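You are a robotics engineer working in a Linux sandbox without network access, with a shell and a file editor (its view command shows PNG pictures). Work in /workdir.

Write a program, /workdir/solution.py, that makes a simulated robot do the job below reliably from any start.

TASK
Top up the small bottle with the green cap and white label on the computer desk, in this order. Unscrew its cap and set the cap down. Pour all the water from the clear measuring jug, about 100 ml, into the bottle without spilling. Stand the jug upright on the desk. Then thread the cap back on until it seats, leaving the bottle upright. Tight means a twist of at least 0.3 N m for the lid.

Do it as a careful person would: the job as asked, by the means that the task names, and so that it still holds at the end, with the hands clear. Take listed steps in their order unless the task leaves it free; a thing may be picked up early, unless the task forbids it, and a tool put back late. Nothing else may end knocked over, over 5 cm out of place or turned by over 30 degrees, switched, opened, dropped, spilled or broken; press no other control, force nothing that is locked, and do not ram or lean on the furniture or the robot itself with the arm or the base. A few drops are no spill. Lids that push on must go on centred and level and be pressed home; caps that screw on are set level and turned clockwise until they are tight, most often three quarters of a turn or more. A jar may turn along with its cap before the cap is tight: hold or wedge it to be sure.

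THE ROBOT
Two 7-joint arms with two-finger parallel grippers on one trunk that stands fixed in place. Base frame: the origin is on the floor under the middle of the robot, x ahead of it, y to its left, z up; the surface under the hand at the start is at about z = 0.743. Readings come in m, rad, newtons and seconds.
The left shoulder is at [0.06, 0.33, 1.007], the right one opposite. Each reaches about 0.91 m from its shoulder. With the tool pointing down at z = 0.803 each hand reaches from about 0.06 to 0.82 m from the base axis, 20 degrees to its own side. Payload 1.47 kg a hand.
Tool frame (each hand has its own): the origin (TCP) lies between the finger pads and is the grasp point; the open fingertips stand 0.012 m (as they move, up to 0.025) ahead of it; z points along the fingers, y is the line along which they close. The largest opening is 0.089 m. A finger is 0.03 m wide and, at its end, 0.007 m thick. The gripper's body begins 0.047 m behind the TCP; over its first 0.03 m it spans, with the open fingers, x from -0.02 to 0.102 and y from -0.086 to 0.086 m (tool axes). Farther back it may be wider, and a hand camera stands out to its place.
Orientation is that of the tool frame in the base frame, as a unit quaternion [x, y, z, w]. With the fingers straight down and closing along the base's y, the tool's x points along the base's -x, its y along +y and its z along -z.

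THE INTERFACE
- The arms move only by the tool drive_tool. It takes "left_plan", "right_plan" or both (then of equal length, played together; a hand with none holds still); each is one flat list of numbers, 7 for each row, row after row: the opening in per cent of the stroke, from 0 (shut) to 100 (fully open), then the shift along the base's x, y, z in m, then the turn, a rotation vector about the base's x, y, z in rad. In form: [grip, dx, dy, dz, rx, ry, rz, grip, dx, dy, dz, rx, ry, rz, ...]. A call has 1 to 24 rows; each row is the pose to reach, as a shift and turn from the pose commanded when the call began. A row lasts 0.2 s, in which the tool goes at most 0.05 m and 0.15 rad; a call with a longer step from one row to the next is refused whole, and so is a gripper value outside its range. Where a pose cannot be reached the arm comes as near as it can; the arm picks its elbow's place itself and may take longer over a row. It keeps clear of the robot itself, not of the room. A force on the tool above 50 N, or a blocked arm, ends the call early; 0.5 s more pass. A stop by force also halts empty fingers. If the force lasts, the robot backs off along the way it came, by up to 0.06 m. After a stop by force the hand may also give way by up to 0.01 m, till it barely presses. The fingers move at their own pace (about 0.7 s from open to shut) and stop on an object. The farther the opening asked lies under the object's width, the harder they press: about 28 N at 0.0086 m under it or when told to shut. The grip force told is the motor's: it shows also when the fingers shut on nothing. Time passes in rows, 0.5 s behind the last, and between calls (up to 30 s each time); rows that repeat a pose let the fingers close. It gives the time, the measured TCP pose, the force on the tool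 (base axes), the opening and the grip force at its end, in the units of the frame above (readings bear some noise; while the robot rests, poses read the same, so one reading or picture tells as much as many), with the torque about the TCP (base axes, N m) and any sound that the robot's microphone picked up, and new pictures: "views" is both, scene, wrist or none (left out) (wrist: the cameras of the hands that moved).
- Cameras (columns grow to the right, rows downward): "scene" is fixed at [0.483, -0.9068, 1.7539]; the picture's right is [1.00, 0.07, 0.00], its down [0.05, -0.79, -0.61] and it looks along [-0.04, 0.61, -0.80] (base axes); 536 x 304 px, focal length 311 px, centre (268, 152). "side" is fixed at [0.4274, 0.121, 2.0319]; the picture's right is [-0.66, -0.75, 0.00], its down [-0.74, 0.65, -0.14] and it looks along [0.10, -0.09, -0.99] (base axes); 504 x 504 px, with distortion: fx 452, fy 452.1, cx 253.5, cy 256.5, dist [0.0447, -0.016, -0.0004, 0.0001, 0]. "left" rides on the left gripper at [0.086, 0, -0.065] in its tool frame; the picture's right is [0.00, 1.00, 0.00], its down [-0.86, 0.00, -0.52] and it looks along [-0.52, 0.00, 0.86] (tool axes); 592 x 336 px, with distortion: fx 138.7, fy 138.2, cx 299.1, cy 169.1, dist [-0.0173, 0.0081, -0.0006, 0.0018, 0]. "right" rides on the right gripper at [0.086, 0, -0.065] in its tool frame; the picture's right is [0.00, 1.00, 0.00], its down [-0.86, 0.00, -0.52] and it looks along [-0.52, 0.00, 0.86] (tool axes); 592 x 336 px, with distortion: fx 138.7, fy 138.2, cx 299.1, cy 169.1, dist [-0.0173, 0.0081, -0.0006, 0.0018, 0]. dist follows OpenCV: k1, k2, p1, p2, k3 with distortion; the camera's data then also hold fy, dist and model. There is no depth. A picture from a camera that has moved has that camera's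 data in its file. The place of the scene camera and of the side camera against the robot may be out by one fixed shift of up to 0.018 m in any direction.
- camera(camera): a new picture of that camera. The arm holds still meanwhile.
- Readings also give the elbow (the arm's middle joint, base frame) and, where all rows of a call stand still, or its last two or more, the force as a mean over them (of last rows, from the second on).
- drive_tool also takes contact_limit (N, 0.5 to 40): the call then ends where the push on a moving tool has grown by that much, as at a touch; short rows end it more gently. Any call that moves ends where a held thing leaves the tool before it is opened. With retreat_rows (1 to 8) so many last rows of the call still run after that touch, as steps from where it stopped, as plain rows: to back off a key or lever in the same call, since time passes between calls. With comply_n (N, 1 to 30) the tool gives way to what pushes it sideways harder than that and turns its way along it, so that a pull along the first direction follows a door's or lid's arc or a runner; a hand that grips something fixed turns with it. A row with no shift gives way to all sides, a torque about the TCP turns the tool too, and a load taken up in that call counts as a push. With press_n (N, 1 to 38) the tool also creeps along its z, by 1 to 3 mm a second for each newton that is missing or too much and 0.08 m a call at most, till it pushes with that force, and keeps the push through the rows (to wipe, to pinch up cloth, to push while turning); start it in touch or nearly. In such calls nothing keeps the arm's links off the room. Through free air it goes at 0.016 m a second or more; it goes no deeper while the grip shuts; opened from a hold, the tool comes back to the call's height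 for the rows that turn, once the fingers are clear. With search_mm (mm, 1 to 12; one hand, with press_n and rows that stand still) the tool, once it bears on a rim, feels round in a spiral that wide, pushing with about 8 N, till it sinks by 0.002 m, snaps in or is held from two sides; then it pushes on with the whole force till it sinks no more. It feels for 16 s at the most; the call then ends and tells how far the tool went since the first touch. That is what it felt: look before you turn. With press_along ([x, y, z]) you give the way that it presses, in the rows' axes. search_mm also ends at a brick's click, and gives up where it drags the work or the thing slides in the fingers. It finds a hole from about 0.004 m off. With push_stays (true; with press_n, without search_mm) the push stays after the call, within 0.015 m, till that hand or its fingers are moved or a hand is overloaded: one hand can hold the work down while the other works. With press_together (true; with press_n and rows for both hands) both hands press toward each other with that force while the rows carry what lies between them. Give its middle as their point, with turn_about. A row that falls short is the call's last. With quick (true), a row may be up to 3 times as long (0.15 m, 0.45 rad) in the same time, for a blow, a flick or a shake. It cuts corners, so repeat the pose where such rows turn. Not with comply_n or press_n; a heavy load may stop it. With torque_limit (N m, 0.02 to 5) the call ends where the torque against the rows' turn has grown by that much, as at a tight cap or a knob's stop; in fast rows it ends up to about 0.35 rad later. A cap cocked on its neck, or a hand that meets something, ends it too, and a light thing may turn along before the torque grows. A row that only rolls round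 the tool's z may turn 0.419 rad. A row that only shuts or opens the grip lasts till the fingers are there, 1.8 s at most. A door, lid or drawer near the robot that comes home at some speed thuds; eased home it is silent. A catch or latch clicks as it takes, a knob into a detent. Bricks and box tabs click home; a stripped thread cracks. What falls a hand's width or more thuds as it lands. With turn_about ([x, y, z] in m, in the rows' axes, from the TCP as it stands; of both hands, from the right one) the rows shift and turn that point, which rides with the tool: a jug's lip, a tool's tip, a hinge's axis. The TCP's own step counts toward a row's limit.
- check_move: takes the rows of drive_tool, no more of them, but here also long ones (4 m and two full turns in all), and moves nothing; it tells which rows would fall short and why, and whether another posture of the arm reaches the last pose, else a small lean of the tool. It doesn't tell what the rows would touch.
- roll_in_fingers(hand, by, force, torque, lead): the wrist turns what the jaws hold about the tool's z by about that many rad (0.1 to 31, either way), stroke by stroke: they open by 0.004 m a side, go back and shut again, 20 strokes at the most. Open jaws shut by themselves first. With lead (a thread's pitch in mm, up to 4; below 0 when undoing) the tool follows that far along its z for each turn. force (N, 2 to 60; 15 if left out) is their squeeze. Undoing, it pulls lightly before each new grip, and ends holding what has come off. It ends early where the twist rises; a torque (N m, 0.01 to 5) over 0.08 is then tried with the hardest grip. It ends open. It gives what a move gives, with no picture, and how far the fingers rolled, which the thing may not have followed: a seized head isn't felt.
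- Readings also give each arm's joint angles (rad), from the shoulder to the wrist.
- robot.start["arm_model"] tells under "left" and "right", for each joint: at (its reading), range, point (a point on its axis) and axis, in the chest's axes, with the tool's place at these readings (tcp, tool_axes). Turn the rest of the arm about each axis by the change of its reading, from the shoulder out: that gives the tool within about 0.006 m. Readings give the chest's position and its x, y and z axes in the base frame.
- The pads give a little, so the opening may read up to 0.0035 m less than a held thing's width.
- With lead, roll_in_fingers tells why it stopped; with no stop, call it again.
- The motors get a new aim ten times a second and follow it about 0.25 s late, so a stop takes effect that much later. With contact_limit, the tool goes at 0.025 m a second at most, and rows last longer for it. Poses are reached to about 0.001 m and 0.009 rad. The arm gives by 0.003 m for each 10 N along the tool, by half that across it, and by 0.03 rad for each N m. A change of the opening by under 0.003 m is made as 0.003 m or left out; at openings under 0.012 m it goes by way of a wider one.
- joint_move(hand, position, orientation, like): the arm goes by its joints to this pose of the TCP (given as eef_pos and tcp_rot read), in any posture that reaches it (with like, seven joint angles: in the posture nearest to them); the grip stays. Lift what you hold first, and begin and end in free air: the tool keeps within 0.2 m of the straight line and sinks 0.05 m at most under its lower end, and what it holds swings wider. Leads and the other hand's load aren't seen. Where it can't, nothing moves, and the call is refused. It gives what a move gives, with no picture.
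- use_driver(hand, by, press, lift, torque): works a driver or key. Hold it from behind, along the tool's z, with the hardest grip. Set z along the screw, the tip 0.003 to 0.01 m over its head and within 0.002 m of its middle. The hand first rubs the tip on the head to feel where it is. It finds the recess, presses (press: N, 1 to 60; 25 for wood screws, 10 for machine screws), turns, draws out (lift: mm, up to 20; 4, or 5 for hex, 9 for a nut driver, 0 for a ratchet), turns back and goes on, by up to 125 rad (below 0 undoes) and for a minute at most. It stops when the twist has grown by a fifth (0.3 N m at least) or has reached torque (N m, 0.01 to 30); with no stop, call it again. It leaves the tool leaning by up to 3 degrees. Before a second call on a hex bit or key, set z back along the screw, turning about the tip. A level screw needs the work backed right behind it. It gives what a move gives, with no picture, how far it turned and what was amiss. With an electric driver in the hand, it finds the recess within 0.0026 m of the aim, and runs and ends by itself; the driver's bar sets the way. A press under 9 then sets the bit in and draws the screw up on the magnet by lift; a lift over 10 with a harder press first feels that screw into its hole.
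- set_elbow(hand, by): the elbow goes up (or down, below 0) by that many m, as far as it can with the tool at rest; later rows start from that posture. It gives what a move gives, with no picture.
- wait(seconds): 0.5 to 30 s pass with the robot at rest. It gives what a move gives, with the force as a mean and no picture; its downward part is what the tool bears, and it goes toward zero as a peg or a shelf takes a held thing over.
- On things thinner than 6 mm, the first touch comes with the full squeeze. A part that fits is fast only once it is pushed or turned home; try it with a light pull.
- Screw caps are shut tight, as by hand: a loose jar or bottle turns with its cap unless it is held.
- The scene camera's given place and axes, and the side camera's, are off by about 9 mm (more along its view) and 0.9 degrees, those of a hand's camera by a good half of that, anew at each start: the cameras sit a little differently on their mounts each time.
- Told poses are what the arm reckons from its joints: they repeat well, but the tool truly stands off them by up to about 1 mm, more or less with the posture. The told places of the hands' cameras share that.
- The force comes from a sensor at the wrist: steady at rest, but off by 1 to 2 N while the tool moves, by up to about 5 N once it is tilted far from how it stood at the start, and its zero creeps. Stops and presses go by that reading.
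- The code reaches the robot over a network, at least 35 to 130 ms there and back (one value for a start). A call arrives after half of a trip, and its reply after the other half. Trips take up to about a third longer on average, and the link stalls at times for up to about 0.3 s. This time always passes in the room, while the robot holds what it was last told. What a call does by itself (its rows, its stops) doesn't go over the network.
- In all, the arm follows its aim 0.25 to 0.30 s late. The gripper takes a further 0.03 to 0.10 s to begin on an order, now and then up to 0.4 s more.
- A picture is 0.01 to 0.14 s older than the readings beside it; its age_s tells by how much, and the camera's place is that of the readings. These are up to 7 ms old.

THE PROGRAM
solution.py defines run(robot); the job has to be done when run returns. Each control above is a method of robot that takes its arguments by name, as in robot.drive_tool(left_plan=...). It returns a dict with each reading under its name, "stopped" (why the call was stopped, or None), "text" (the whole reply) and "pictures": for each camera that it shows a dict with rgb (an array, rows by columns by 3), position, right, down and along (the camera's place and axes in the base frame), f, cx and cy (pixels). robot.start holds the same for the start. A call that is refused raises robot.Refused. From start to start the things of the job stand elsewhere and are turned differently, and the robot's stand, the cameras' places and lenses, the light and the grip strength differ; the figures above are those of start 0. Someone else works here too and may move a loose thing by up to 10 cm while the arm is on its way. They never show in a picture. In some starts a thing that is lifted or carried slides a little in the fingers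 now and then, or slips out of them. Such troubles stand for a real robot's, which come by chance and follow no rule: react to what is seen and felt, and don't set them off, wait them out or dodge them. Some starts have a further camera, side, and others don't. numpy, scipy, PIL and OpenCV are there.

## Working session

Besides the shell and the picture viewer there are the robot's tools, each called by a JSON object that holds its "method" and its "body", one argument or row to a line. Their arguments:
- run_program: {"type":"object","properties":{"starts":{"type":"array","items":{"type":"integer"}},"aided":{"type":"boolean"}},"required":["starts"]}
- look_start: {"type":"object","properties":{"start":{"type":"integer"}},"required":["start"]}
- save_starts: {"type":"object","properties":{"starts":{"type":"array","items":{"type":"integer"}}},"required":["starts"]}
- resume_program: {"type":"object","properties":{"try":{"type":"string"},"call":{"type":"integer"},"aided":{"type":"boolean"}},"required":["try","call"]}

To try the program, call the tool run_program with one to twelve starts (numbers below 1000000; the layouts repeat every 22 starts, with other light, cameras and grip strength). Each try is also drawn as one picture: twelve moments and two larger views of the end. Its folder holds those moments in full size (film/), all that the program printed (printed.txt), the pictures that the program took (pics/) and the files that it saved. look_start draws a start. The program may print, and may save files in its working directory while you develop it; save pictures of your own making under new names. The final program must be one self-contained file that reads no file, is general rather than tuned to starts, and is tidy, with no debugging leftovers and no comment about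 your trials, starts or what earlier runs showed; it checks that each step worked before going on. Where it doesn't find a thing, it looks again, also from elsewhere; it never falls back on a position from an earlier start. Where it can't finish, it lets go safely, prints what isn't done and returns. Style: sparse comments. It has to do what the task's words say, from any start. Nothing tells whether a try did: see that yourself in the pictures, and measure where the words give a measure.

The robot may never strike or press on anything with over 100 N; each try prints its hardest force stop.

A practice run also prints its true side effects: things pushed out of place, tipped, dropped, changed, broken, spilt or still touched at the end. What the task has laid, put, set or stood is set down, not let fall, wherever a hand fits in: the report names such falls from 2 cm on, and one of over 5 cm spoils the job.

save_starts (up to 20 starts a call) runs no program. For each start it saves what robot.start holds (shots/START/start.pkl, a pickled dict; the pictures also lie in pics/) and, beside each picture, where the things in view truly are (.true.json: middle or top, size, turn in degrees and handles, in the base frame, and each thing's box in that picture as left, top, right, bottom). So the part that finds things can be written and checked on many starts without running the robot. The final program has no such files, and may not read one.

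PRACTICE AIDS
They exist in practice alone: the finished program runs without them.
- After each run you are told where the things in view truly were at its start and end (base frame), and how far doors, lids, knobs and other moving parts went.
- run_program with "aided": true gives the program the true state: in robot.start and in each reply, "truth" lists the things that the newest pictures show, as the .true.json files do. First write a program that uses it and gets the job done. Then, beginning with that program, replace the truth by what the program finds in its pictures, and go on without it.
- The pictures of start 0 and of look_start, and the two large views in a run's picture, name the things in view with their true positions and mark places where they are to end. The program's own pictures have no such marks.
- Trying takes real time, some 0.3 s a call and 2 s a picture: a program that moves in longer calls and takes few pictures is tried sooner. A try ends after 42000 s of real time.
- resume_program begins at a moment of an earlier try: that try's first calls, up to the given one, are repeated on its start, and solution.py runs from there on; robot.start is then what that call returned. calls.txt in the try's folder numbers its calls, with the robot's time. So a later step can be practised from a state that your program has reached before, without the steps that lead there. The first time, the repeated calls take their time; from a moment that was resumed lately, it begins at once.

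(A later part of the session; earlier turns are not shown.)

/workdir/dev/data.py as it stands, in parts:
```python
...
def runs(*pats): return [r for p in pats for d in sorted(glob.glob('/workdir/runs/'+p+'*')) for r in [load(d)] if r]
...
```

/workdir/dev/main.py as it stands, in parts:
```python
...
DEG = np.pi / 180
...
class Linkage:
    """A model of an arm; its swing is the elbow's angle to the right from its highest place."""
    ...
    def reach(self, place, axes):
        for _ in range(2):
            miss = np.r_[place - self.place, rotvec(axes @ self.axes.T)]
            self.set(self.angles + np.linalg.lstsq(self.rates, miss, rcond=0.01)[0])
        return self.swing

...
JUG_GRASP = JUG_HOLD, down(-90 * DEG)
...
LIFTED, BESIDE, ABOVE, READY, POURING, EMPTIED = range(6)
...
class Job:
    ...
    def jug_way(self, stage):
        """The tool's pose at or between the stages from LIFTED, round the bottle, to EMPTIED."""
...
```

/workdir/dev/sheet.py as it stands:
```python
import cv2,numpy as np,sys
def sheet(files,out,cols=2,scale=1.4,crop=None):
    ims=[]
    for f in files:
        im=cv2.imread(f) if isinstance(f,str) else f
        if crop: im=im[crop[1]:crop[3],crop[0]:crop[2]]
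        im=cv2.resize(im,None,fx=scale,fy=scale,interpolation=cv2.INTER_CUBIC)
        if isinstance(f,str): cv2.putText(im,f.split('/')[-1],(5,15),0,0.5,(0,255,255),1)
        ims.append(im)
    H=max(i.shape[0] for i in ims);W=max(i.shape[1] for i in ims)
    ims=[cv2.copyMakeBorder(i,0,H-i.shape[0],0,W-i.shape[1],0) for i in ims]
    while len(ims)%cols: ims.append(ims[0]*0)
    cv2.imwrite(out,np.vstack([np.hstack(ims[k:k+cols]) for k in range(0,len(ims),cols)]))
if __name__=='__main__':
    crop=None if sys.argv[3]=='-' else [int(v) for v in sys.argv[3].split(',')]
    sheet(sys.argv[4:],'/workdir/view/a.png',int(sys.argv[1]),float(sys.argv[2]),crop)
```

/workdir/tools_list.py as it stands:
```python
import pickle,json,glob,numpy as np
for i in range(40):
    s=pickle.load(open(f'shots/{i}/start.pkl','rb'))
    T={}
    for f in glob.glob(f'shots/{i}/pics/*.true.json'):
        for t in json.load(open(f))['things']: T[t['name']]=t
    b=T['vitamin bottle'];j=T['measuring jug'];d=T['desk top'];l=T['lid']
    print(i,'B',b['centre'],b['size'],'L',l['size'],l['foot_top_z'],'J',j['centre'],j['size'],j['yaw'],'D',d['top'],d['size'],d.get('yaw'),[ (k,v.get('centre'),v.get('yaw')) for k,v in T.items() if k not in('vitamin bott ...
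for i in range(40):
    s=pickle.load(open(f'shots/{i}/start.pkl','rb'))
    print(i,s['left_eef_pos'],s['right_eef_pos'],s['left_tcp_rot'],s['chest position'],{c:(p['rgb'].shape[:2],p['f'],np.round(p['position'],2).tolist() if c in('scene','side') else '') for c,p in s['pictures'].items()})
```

```bash
cd /workdir && cat src/p4_jug.py; cat dev/w_log.py dev/w_run.py; cat dev/t17.py; cat dev/p.sh; ls; ls runs | tail -20
```

```text
# ---------------------------------------------------------------- seeing the desk and the jug

def sample(image, pixels):
    flat = pixels.reshape(-1, pixels.shape[-2], 2).astype(np.float32)
    parts = [cv2.remap(image, flat[k:k + 30000], None, cv2.INTER_LINEAR) for k in range(0, len(flat), 30000)]
    return np.concatenate(parts).reshape(pixels.shape[:-1] + image.shape[2:])


class Plan:
    """The desk from above: where it shows bare wood, and where the grey of the jug's water."""

    CELL = 0.004
    POINTS = np.stack(np.meshgrid(np.arange(0.2, 0.95, CELL), np.arange(-0.4, 0.55, CELL), DESK, indexing="ij"), -1)[:, :, 0]

    def __init__(self, views):
        wood, grey, weights = [], [], []
        for view in views:
            red, green, blue = sample(blur(view.rgb, 0.7), view.project(self.POINTS + 0.005 * UP)).transpose(2, 0, 1)
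            light = red + green + blue
            warmth = (red - blue) / (light + 20)
            offset = self.POINTS - view.origin
            weight = (light > 0) * (offset[..., 2] / np.linalg.norm(offset, axis=-1)) ** 4
            brown = (weight > 0.25) & (warmth > 0.6 * np.percentile(warmth[weight > 0.25], 90))
            warmth, light = warmth / np.median(warmth[brown]), light / np.median(light[brown])
            wood.append(weight * (warmth > 0.62) * (light > 0.35) * (light < 1.6))
            grey.append(weight * np.clip((0.85 - warmth) / 0.4, 0, 1) * (light > 0.7) * (light < 1.45))
            weights.append(weight)
        total = np.sum(weights, 0) + 0.02
        self.wood, self.grey = np.sum(wood, 0) / total, np.sum(grey, 0) / total

    def around(self, values, inner, outer):
        steps = np.arange(-int(outer / self.CELL), int(outer / self.CELL) + 1) * self.CELL
        radius = np.hypot(*np.meshgrid(steps, steps))
        kernel = ((radius >= inner) & (radius <= outer)).astype(float)
        return cv2.filter2D(values.astype(float), -1, kernel / kernel.sum(), borderType=cv2.BORDER_CONSTANT)

    def jug_guesses(self):
        score = self.around(self.grey, 0, 0.046) - self.around(self.grey, 0.056, 0.075)
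        score *= np.minimum(self.around(self.wood, 0.056, 0.075), 0.5)
        for _ in range(3):
            best = self.POINTS[np.unravel_index(score.argmax(), score.shape)]
            yield best
            score[np.linalg.norm(self.POINTS - best, axis=-1) < 0.07] = 0


# The jug's frame: origin under its axis, x toward the handle.
JUG_R, JUG_FOOT_R, JUG_H = 0.060, 0.049, 0.145
JUG_HOLD, LIP = np.array([0.0767, 0, 0.125]), np.array([-0.0713, 0, 0.143])


def rim(first, last, count, radius=JUG_R - 0.0013):
    return np.array([JUG_H * UP + (radius + 0.0116 * np.exp(-((abs(a) - 180) / 17) ** 2)) * heading(a * DEG)
                     for a in np.linspace(first, last, count)])


def wall(first, last, count):
    return np.array([z * UP + np.interp(z, [0, JUG_H], [JUG_FOOT_R, JUG_R]) * heading(a * DEG)
                     for a, z in np.linspace(first, last, count)])


def strokes_along(*curves):
    return np.vstack([np.stack([curve[:-1], curve[1:]], 1) for curve in curves])


# Seen from above, the rim and the handle's edges catch the light.
JUG_LINES = strokes_along(rim(0, 360, 121),
                          *(np.linspace([0.061, y, 0.1335], [0.086, y, 0.1335], 18) for y in (-0.0085, 0.0085)),
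                          *(np.linspace([0.0945, y, 0.12], [0.0912, y, 0.042], 8) for y in (-0.0095, 0.0095)))

# Seen from the hand that holds it: the near rim, the body's outline and the handle's.
HELD_RIM = strokes_along(rim(-35, -165, 41))
HELD_BODY = strokes_along(wall((8, 0.125), (8, 0), 13), wall((8, 0), (-105, 0), 9),
                          wall((-105, 0), (-105, 0.14), 19), rim(-115, -255, 29, JUG_R))
HELD_HANDLE = strokes_along(np.linspace([0.064, -0.0105, 0.1314], [0.086, -0.0105, 0.1314], 5),
                            np.linspace([0.086, 0.011, 0.1382], [0.064, 0.011, 0.1382], 5))
HELD_GLINT = np.array([0, -0.001, 0.0015])


class Edges:
    """Tells how well strokes in space lie on a picture's thin light lines, or on its steps in brightness."""

    def __init__(self, view, sigma):
        self.view = view
        image = blur(np.sqrt(view.rgb @ [0.1, 0.3, 0.6]), sigma)
        slopes, bends = (np.stack([cv2.Sobel(image, -1, order - k, k) for k in range(order + 1)], -1) for order in (1, 2))
        self.slopes = slopes / (np.linalg.norm(slopes, axis=-1, keepdims=True) + 1 / sigma)
        self.bends = bends / max(3 * np.median(np.abs(bends[..., ::2])), 0.1 / sigma ** 2)

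    def under(self, image, strokes):
        a, b = self.view.project(strokes[..., 0, :]), self.view.project(strokes[..., 1, :])
        way = (b - a) / np.sqrt(((b - a) ** 2).sum(-1, keepdims=True) + 0.05)
        return *np.moveaxis(sample(image, (a + b) / 2), -1, 0), *np.moveaxis(way, -1, 0)

    def lines(self, strokes):
        xx, xy, yy, dx, dy = self.under(self.bends, strokes)
        return np.tanh(2 * xy * dx * dy - xx * dy * dy - yy * dx * dx).mean(-1)

    def steps(self, strokes):
        x, y, dx, dy = self.under(self.slopes, strokes)
        across = y * dx - x * dy
        return np.maximum(np.maximum(across, -0.5 * across) - np.abs(x * dx + y * dy), 0).mean(-1)


def grid(*ranges):
    return np.stack(np.meshgrid(*ranges, indexing="ij"), -1).reshape(-1, len(ranges))


def fit_jug(views, base, yaw=None, within=0.02):
    """Place and handle heading of the standing jug near a guess, and a score from 0 to 1."""
    def best(edges, poses, lines):
        turns = Rotation.from_rotvec(poses[:, 2:] * UP).as_matrix()
        strokes = lines @ turns.transpose(0, 2, 1)[:, None] + (poses * [1, 1, 0] + DESK * UP)[:, None, None]
        scores = np.mean([e.lines(strokes) for e in edges], 0)
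        return poses[scores.argmax()], scores.max()

    coarse, fine = ([Edges(view, sigma) for view in views] for sigma in (1.5, 1.0))
    wide, near = np.arange(-within, within + 1e-6, 0.0015), np.arange(-3, 4)
    pose, _ = best(coarse, grid(wide + base[0], wide + base[1], [0]), JUG_LINES[:120:2])
    yaws = np.arange(0, 360, 2) * DEG if yaw is None else yaw + 2 * DEG * np.arange(-6, 7)
    pose, _ = best(coarse, pose + grid(near[2:5] * 0.001, near[2:5] * 0.001, yaws), JUG_LINES)
    for step in (0.0005, 0.00015):
        pose, score = best(fine, pose + grid(near * step, near * step, near * step * 25), JUG_LINES)
    return at_height(pose, DESK), pose[2], score


def fit_held_jug(view, base, axes):
    """Base and axes of the jug between the fingers, near these, and a score that is about 2 for a clear fit."""
    def placed(slides, points):
        turns = Rotation.from_rotvec(slides[:, 3:]).as_matrix().transpose(0, 2, 1)[:, None]
        return ((points - JUG_HOLD) @ turns + (JUG_HOLD + slides[:, :3])[:, None, None]) @ axes.T + base

    spread, draw = np.array([0.001, 0.0035, 0.004, 0.02, 0.05, 0.045]), np.random.default_rng(0).standard_normal
    slides = draw((3000, 6)) * spread
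    for sigma, scatter in ((3.5, 0.35), (3, 0.25), (2.5, 0.17), (2, 0.11), (1.6, 0.07), (1.4, 0.04), (1.4, 0)):
        edges = Edges(view, sigma)
        near_rim, body, handle = (placed(slides, part + HELD_GLINT) for part in (HELD_RIM, HELD_BODY, HELD_HANDLE))
        scores = (edges.lines(near_rim) + 2 * edges.steps(body) + 0.5 * edges.steps(handle)
                  - 0.01 * ((slides / spread) ** 2).sum(1))
        best = slides[np.argsort(-scores)[:30]]
        slides = np.vstack([best, np.repeat(best, 40, 0) + draw((1200, 6)) * spread * scatter])
    return placed(best, np.zeros((1, 1, 3)))[0, 0, 0], axes @ rot(best[0, 3:]), scores.max()



import pickle, traceback
np.set_printoptions(precision=3, suppress=True, linewidth=220)
LOG = []; STATE = {}
def note(*a):
    if a[0] == 'STEP': STATE['tag'] = a[1]
    print('[%s %s]' % (STATE.get('n'), STATE.get('t')), *[round(float(v), 4 if abs(v) < .1 else 2 if abs(v) < 10 else 1) if isinstance(v, (float, np.floating)) else v for v in a]); LOG.append(dict(note=a, n=STATE.get('n')))
class Spy:
    def __init__(s, robot):
        s._r = robot; s.start = robot.start; s.Refused = robot.Refused; STATE['n'] = 0; STATE['truth'] = {t['name']: t for t in robot.start.get('truth', [])}
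        LOG.append(dict(call='start', n=0, reply=robot.start, args={}))
    def __getattr__(s, name):
        f = getattr(s._r, name)
        def call(**kw):
            r = f(**kw); STATE['n'] += 1; STATE['t'] = r.get('time_s', STATE.get('t'))
            STATE['truth'].update({t['name']: t for t in r.get('truth') or []})
            LOG.append(dict(call=name, n=STATE['n'], args=kw, reply=r, tag=STATE.get('tag')))
            odd = [l for l in r['text'].split('\n') if l and not l.startswith(('left_', 'right_', 'chest', 'time', 'left joints allow', 'right joints allow', 'truth', 'Picture', 'picture'))]
            odd = [l for l in odd if not any(k in l for k in ('changed by as much', 'torque grew', 'sank and bears', 'since the first touch'))]
            if odd and name != 'camera': note('   !!', name, [l[:170] for l in odd])
            return r
        return call
def spied(body):
    def run(robot):
        try: body(Spy(robot))
        except Exception: print(traceback.format_exc()[-700:])
        finally:
            pickle.dump(LOG, open('log.pkl', 'wb')); print(' ' * 3000)
    return run
def true_jug():
    t = STATE['truth']['measuring jug']; y = t['yaw'] * DEG
    return at_height(np.array(t['centre']) - heading(y) * .0147, DESK), y
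run = spied(run)
from data import *
import sys
r=runs(sys.argv[1])[0];a,b=int(sys.argv[2]),int(sys.argv[3])
for l in r['log']:
    if not a<=(l['n'] or 0)<=b: continue
    if 'note' in l:
        if l['note'][0]!='carry': print('     ',*[np.round(v,3) if isinstance(v,(float,np.ndarray)) else v for v in l['note']])
        continue
    rp=l['reply'];T={t['name']:t for t in rp.get('truth') or []}
    if l['call']=='camera': print(l['n'],'cam',[(n[-3:],T[n]['centre'],T[n]['yaw'],T[n]['tilt']) for n in('measuring jug','lid') if n in T]);continue
    k=Linkage(r['log'][0]['reply']['arm_model']['left'],rp['chest position'],np.array(rp['left_joint angles']))
    print(l['n'],l['call'][:5],rp['time_s'],np.array(rp['left_eef_pos'])*1000,'tilt %.0f yaw %.0f psi %.0f'%(np.arccos(np.clip(-k.axes[2,2],-1,1))/DEG,np.arctan2(k.axes[1,0],k.axes[0,0])/DEG,k.swing/DEG),rp['left_width'],rp['left_contact_force'],rp['right_contact_force'],np.array(rp['left_joint angles']) if len(sys.argv)>4 else '')
for d in $(ls -d /workdir/runs/* | tail -${1:-1}); do echo == $(basename $d); sed 's/  */ /g' $d/printed.txt | cut -c1-${2:-330} | grep -v '^ *$' | grep -v -E "${3:-^XXX}"; done
dev
mk.sh
pics
runs
shots
solution.py
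src
src_v1
src_v2
start0
tools_crop.py
tools_list.py
view
017_start19
017_start2
017_start37
017_start43
017_start7
017_start8
018_start0
018_start1
018_start17
018_start21
018_start7
018_start8
019_start10
019_start11
019_start21
019_start3
019_start4
019_start6
019_start8
019_start9
```

```bash
cd /workdir; sed 's/  */ /g' runs/019_start8/printed.txt | cut -c1-200 | grep -v '^ *$' | grep -v -E 'twist|screw [89]'
```

```text
[0 None] STEP find the bottle
[8 11.5] swing 59.0 33.7 35.0
[11 16.0] swing 59.6 37.2 38.6
[13 18.9] mount [ 2.027 0.89 6.26 -8.389 -5.154 -1.545] [0.403 0.015 0.869] 0.33 4
[13 18.9] STEP hold the bottle
[21 28.0] STEP find the jug
[25 33.1] jug [0.439 0.144 0.743] 353.1 0.81
[25 33.1] spot [0.556 0.012 0.743] 350.0 0.0274
[25 33.1] STEP unscrew the cap
[44 73.6] STEP set the cap down
[48 88.1] touch [0. 0. 0.2]
[50 91.7] STEP pour the water
[51 93.0] swing 34.6 62.5 61.4
[54 96.5] jug near [0.439 0.144 0.743] 352.8 0.81 0.77
[56 97.9] jug near [0.439 0.144 0.743] 352.8 0.62 0.47
[59 101.7] there 0.54
[65 111.0] carry 50.8 [0.348 0.399 0.281] [ 0.4 0.4 -2.5]
[66 111.0] held jug [0.095 1.54 0.886] [0.122 0.588 0.121] 1.19 0.0495
[67 112.9] swing 50.8 29.7 33.3
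[68 115.8] carry 64.7 [ 0.212 -0.443 -0.804] [ 0.5 -0.2 -3. ]
[69 117.6] swing 64.7 24.0 26.7
[70 117.6] held jug [-0.129 -0.007 0.214] [-0.208 0.417 0.786] 1.46 0.0495
[71 120.5] carry 34.8 [ 0.005 -0.111 0.18 ] [ 1.1 -0.2 -2.1]
[72 120.5] held jug [-0.224 0.814 0.622] [-0.249 0.483 0.323] 1.58 0.0495
[74 132.7] carry 35.4 [ 0.209 0.282 -0.327] [ 0.9 0.3 -2. ]
[74 132.7] STEP stand the emptied jug on the desk
[75 135.2] !! set_elbow ['left hand out of reach, approached as far as the arm can: row 1']
[75 135.2] swing 35.4 52.6 -41.2
[76 137.0] carry -42.4 [0.171 0.32 0.408] [ 0.5 0.2 -2. ]
[77 138.4] swing -42.4 47.3 -13.6
[78 139.5] swing -13.6 47.3 -10.8
[79 140.4] swing -10.8 47.3 -10.8
[80 142.0] carry -3.3 [ 0.087 0.281 -0.005] [ 0.4 -0.2 -2.1]
[80 142.0] cross -3.3
[82 146.6] swing 9.23 42.4 42.2
[83 148.4] carry 19.3 [-0.288 -0.043 -0.004] [ 0.5 -0.2 -2. ]
[84 150.1] swing 19.3 52.0 51.9
[85 152.3] carry 15.9 [ 0.048 -0.101 0.681] [ 0.3 -0.1 -1.7]
[86 153.8] swing 15.9 47.6 48.1
[87 156.2] carry 35.4 [-0.042 -0.014 0.4 ] [ 0.3 -0.1 -1.7]
[88 156.2] held jug [-0.153 12.697 0.412] [ 0.071 0.122 -2.601] 1.21 0.0515
[90 157.9] held jug [ 0.934 2.709 -0.666] [ 0.554 0.171 -0.334] 1.27 0.0515
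[91 159.8] weights 2.82 1.56
[93 165.4] touch [ 0. 0. -5.615]
[98 170.3] stood [-1.85 -9.35 0. ] 0.83
[98 170.3] STEP screw the cap on
[101 174.5] cap [0.555 0.011 0.763] 0.0017
[103 180.7] cap [0.556 0.011 0.763] 0.0014
[107 188.2] swing 58.1 32.3 33.4
[109 192.6] held cap [-0.352 0.352 0.452] 1.12
[111 198.3] seat [0. 0. 0.652]
```

```bash
cd /workdir && cat dev/data.py; cat dev/t9.py; cat dev/t3.py
```

```text
from main import *
import pickle, glob
from sheet import sheet
np.set_printoptions(precision=1, suppress=True, linewidth=200)
def load(d):
    log=pickle.load(open(d+'/log.pkl','rb'));m=[l['note'][1]/1000 for l in log if l.get('note',[0])[0]=='mount']
    if not m: return None
    T={};V=[]
    for l in log:
        if 'call' not in l: continue
        T.update({t['name']:t for t in l['reply'].get('truth') or []})
        if l['call']=='camera':
            c=l['args']['camera'];V.append(dict(tag=l['tag'],cam=c,pic=l['reply']['pictures'][c],view=View(l['reply']['pictures'][c],m[-1] if c=='left' else np.zeros(6)),T=dict(T),n=l['n']))
    r=dict(name=d.split('/')[-1],V=V,mount=m[-1],log=log)
    if 'measuring jug' in T:
        t=T['measuring jug'];r['y']=t['yaw']*DEG;r['j']=at_height(np.array(t['centre'])-heading(r['y'])*.0147,DESK)
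    return r
def runs(*pats): return [r for p in pats for d in sorted(glob.glob('/workdir/runs/'+p+'*')) for r in [load(d)] if r]
def views(r,*tags): return [v['view'] for v in r['V'] if v['tag'] in tags and v['cam']=='left']
def patch(v,o,a,b,ra,rb,res=.0005):
    A,B=np.meshgrid(np.arange(*ra,res),np.arange(rb[1],rb[0],-res))
    uv=v.project(o+A[...,None]*a+B[...,None]*b).astype(np.float32)
    return cv2.remap(v.rgb,uv[...,0],uv[...,1],cv2.INTER_CUBIC).astype(np.float32)
def show(im,gain=2.): return np.clip((im-np.median(im))*gain+110,0,255).astype(np.uint8)[...,::-1].copy()
from data import *
import sys
for r in runs(*sys.argv[1:]):
    print(r['name'])
    for l in r['log']:
        if 'call' not in l: continue
        if 'left_eef_pos' in l['reply']: rp=l['reply']
        if l.get('call')=='camera' and l['tag'] and l['tag'][:4] in('pour','stan','scre','sett') and l['args']['camera']=='left':
            T={t['name']:t for t in l['reply'].get('truth') or []}
            p=np.array(rp['left_eef_pos']);R=Rotation.from_quat(rp['left_tcp_rot']).as_matrix()
            for nm in('measuring jug','lid'):
                if nm in T and abs(rp['left_width']-(.0496 if nm[0]=='m' else .045))<.0025:
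                    t=T[nm];print(' ',l['n'],nm[-3:],(np.array(t['centre'])-p)@R*1000,rp['left_width'],{k:v for k,v in t.items() if k not in('name','centre','box','boxes','size','handles')})
from kin import *
import sys
def psi(q):
    p,R,P,Ax=L.fk(q);u=P[5]-P[1];u/=np.linalg.norm(u);side=np.cross(u,UP);side/=np.linalg.norm(side);up=np.cross(side,u);e=P[3]-P[1]
    return np.degrees(np.arctan2(e@side,e@up))
def clear(q,c):
    p,R,P,Ax=L.fk(q);k=(P[5]+Ax[4]*.3425)[:2];w=P[5][:2];t=np.clip((c-k)@(w-k)/((w-k)@(w-k)),0,1);return np.linalg.norm(k+t*(w-k)-c)
if __name__=='__main__':
  for s in sys.argv[1:]:
    log=[l for l in pickle.load(open(f'../runs/{s}/log.pkl','rb')) if 'call' in l and 'left_joint angles' in l['reply']]
    D=[t for t in log[0]['reply']['truth'] if t['name']=='desk top'][0]['top'];c=np.array([D[0]-.29,D[1]+.49]);out=[]
    for a,b in zip(log,log[1:]):
        qa,qb=np.array(a['reply']['left_joint angles']),np.array(b['reply']['left_joint angles'])
        if np.abs(qa-qb).max()<.15: continue
        q=qa;p0,R0,_,_=L.fk(q)
        if 'left_plan' in b['args']:
            for r in np.reshape(b['args']['left_plan'],(-1,7)): q=L.path(q,p0+r[1:4],rot(r[4:])@R0,2)
        out.append(f"{b['tag'] if b['call']=='drive_tool' else b['call']}:{psi(qb):.0f}({psi(q):.0f}) c{clear(qb,c)*100:.0f} q6={qb[5]:.1f}")
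    print(s,f"start {psi(log[0]['reply']['left_joint angles']):.0f} c{clear(log[0]['reply']['left_joint angles'],c)*100:.0f}",' | '.join(out))
```

```bash
cd /workdir && for s in 21 3 4 6 9 10 11; do echo == $s; sed 's/  */ /g' runs/019_start$s/printed.txt | sed -n '/there/,/weights/p' | grep -E 'swing|carry|cross|STEP|!!' | sed -E 's/^\[([0-9]+) [0-9.]+\] /\1:/; s/ \[.*//' | tr '\n' '|'; echo; done
```

```text
== 21
65:carry 64.8|67:swing 64.8 30.2 33.2|68:carry 65.4|69:swing 65.4 24.0 24.9|71:carry 32.1|74:carry 23.1|74:STEP stand the emptied jug on the desk|75:swing 23.1 49.6 -48.8|76:carry -58.2|77:swing -58.2 47.8 -11.4|78:swing -11.4 47.8 -10.2|79:swing -10.2 47.8 -10.2|80:carry -4.49|80:cross -4.49|82:swing 10.6 42.1 41.9|83:carry 21.8|84:swing 21.8 51.1 50.4|85:carry 17.8|86:swing 17.8 54.6 54.3|87:carry 36.3|
== 3
63:swing 31.9 62.6 61.2|64:carry 36.4|68:carry 64.3|69:swing 64.3 24.0 25.6|71:carry 29.7|74:carry 54.2|74:STEP stand the emptied jug on the desk|75:carry 39.7|76:carry 30.4|77:carry 20.5|78:swing 20.5 48.7 49.4|79:carry 22.6|80:carry 47.5|
== 4
64:carry 30.5|66:carry 56.4|67:swing 56.4 24.0 27.8|69:carry 33.0|72:carry 59.6|72:STEP stand the emptied jug on the desk|73:carry 44.4|74:carry 33.9|75:carry 21.7|76:swing 21.7 48.8 49.0|77:carry 23.7|78:carry 28.2|
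== 6
64:carry 34.4|66:carry 58.1|67:swing 58.1 24.0 28.0|69:carry 33.9|72:carry 52.5|72:STEP stand the emptied jug on the desk|73:carry 37.4|74:carry 29.2|75:swing 29.2 48.7 48.3|76:carry 27.4|77:swing 27.4 50.2 49.6|78:carry 25.1|79:swing 25.1 41.8 42.2|80:carry 56.5|
== 9
65:carry 55.6|67:swing 55.6 30.3 30.4|68:carry 61.6|69:swing 61.6 24.0 26.6|73:carry 33.7|76:carry 36.0|76:STEP stand the emptied jug on the desk|77:carry 20.7|78:swing 20.7 48.0 47.1|79:carry 35.2|80:swing 35.2 52.6 52.9|81:carry 30.1|82:swing 30.1 59.7 58.2|83:carry 25.1|84:swing 25.1 50.9 49.3|85:carry 37.9|
== 10
64:carry 53.8|66:swing 53.8 31.5 33.8|67:carry 58.7|68:swing 58.7 24.0 26.5|70:carry 30.9|73:carry 54.3|73:STEP stand the emptied jug on the desk|74:carry 39.6|75:carry 31.6|76:carry 21.1|77:swing 21.1 48.7 48.9|78:carry 24.2|79:swing 24.2 48.1 45.7|80:carry 35.5|
== 11
63:swing 50.5 60.5 61.0|65:carry 24.3|67:carry 53.4|68:swing 53.4 24.0 26.8|75:carry 32.8|78:carry 42.7|78:STEP stand the emptied jug on the desk|79:carry 29.5|80:carry 22.1|81:swing 22.1 47.2 47.1|82:carry 29.5|83:swing 29.5 53.4 52.1|84:carry 21.7|86:carry 57.1|
```

```bash
cd /workdir/dev && cat > t18.py <<'E'
from data import *
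import sys
for r in runs(*sys.argv[1:]):
    log=[l for l in r['log'] if 'call' in l and 'left_joint angles' in l['reply']]
    model=log[0]['reply']['arm_model']['left']
    pour=[l for l in log if l.get('tag','') and l['tag'].startswith('pour')][-4:]
    K=[Linkage(model,l['reply']['chest position'],np.array(l['reply']['left_joint angles'])) for l in pour]
    N=[l['note'] for l in r['log'] if 'note' in l]
    J=Job.__new__(Job);J.bottle=[n for n in N if n[0]=='mount'][-1][2];jn=[n for n in N if n[0]=='jug near'][-1];J.jug=jn[1];J.jug_yaw=jn[2]*DEG;J.grasp=JUG_GRASP
    print(r['name'],J.bottle*1000,'forward',[(round(np.arccos(-k.axes[2,2])/DEG),round(k.swing/DEG)) for k in K],'elbow',K[-1].elbow*1000,'right elbow',pour[-1]['reply']['right_elbow'],K[-1].angles)
    k=K[-1];out=[]
    off=k.place-J.jug_way(EMPTIED)[0]
    for s in np.arange(5,0.99,-.05):
        p,a=J.jug_way(s);k.reach(p+off,a)
        if abs(s*2-round(s*2))<1e-6: out.append((round(s,1),round(k.swing/DEG),round(k.angles[1],1)))
    print('   back',out)
E
python3 t18.py 019_start21 019_start8 019_start9 019_start11 | sed 's/np.float64//g'; python3 ../tools_list.py 2>/dev/null | head -30
```

```text
019_start21 [353.4 -30.7 869. ] forward [(50, 25), (57, 32), (91, 29), (118, 23)] elbow [ -25.4  116.2 1195.7] right elbow [0.229, -0.283, 1.247] [ 2.1  0.7 -0.6  2.  -1.3  1.9  0.9]
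   back [((5.0), 23, (0.7)), ((4.5), 17, (0.5)), ((4.0), 12, (0.3)), ((3.5), 6, (0.2)), ((3.0), 3, (0.1)), ((2.5), 2, (0.0)), ((2.0), 1, (0.0)), ((1.5), -9, (-0.2)), ((1.0), -16, (-0.3))]
019_start8 [403.1  15.1 869. ] forward [(50, 27), (57, 35), (91, 49), (118, 35)] elbow [ -54.   121.4 1186.4] right elbow [0.2461, -0.2751, 1.233] [ 2.2  0.8 -0.9  2.2 -1.2  1.6  1. ]
   back [((5.0), 36, (0.8)), ((4.5), 28, (0.6)), ((4.0), 18, (0.4)), ((3.5), 7, (0.1)), ((3.0), 4, (0.1)), ((2.5), 2, (0.0)), ((2.0), 1, (0.0)), ((1.5), -18, (-0.3)), ((1.0), -31, (-0.5))]
019_start9 [404.9 -20.5 869. ] forward [(50, 27), (57, 34), (91, 48), (118, 36)] elbow [ -48.7  107.5 1172. ] right elbow [0.2451, -0.2801, 1.234] [ 2.2  0.9 -0.9  2.1 -1.2  1.6  0.9]
   back [((5.0), 36, (0.9)), ((4.5), 29, (0.7)), ((4.0), 22, (0.5)), ((3.5), 14, (0.3)), ((3.0), 10, (0.2)), ((2.5), 9, (0.2)), ((2.0), 9, (0.2)), ((1.5), -1, (-0.0)), ((1.0), 1, (0.0))]
019_start11 [415.9 -74.7 869. ] forward [(52, 28), (59, 33), (93, 52), (120, 43)] elbow [ -46.3   80.  1128.8] right elbow [0.2518, -0.2981, 1.232] [ 2.1  1.  -0.9  1.8 -1.2  1.6  0.8]
   back [((5.0), 42, (1.0)), ((4.5), 35, (0.8)), ((4.0), 29, (0.6)), ((3.5), 22, (0.5)), ((3.0), 18, (0.4)), ((2.5), 17, (0.4)), ((2.0), 16, (0.3)), ((1.5), 9, (0.2)), ((1.0), 7, (0.2))]
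```

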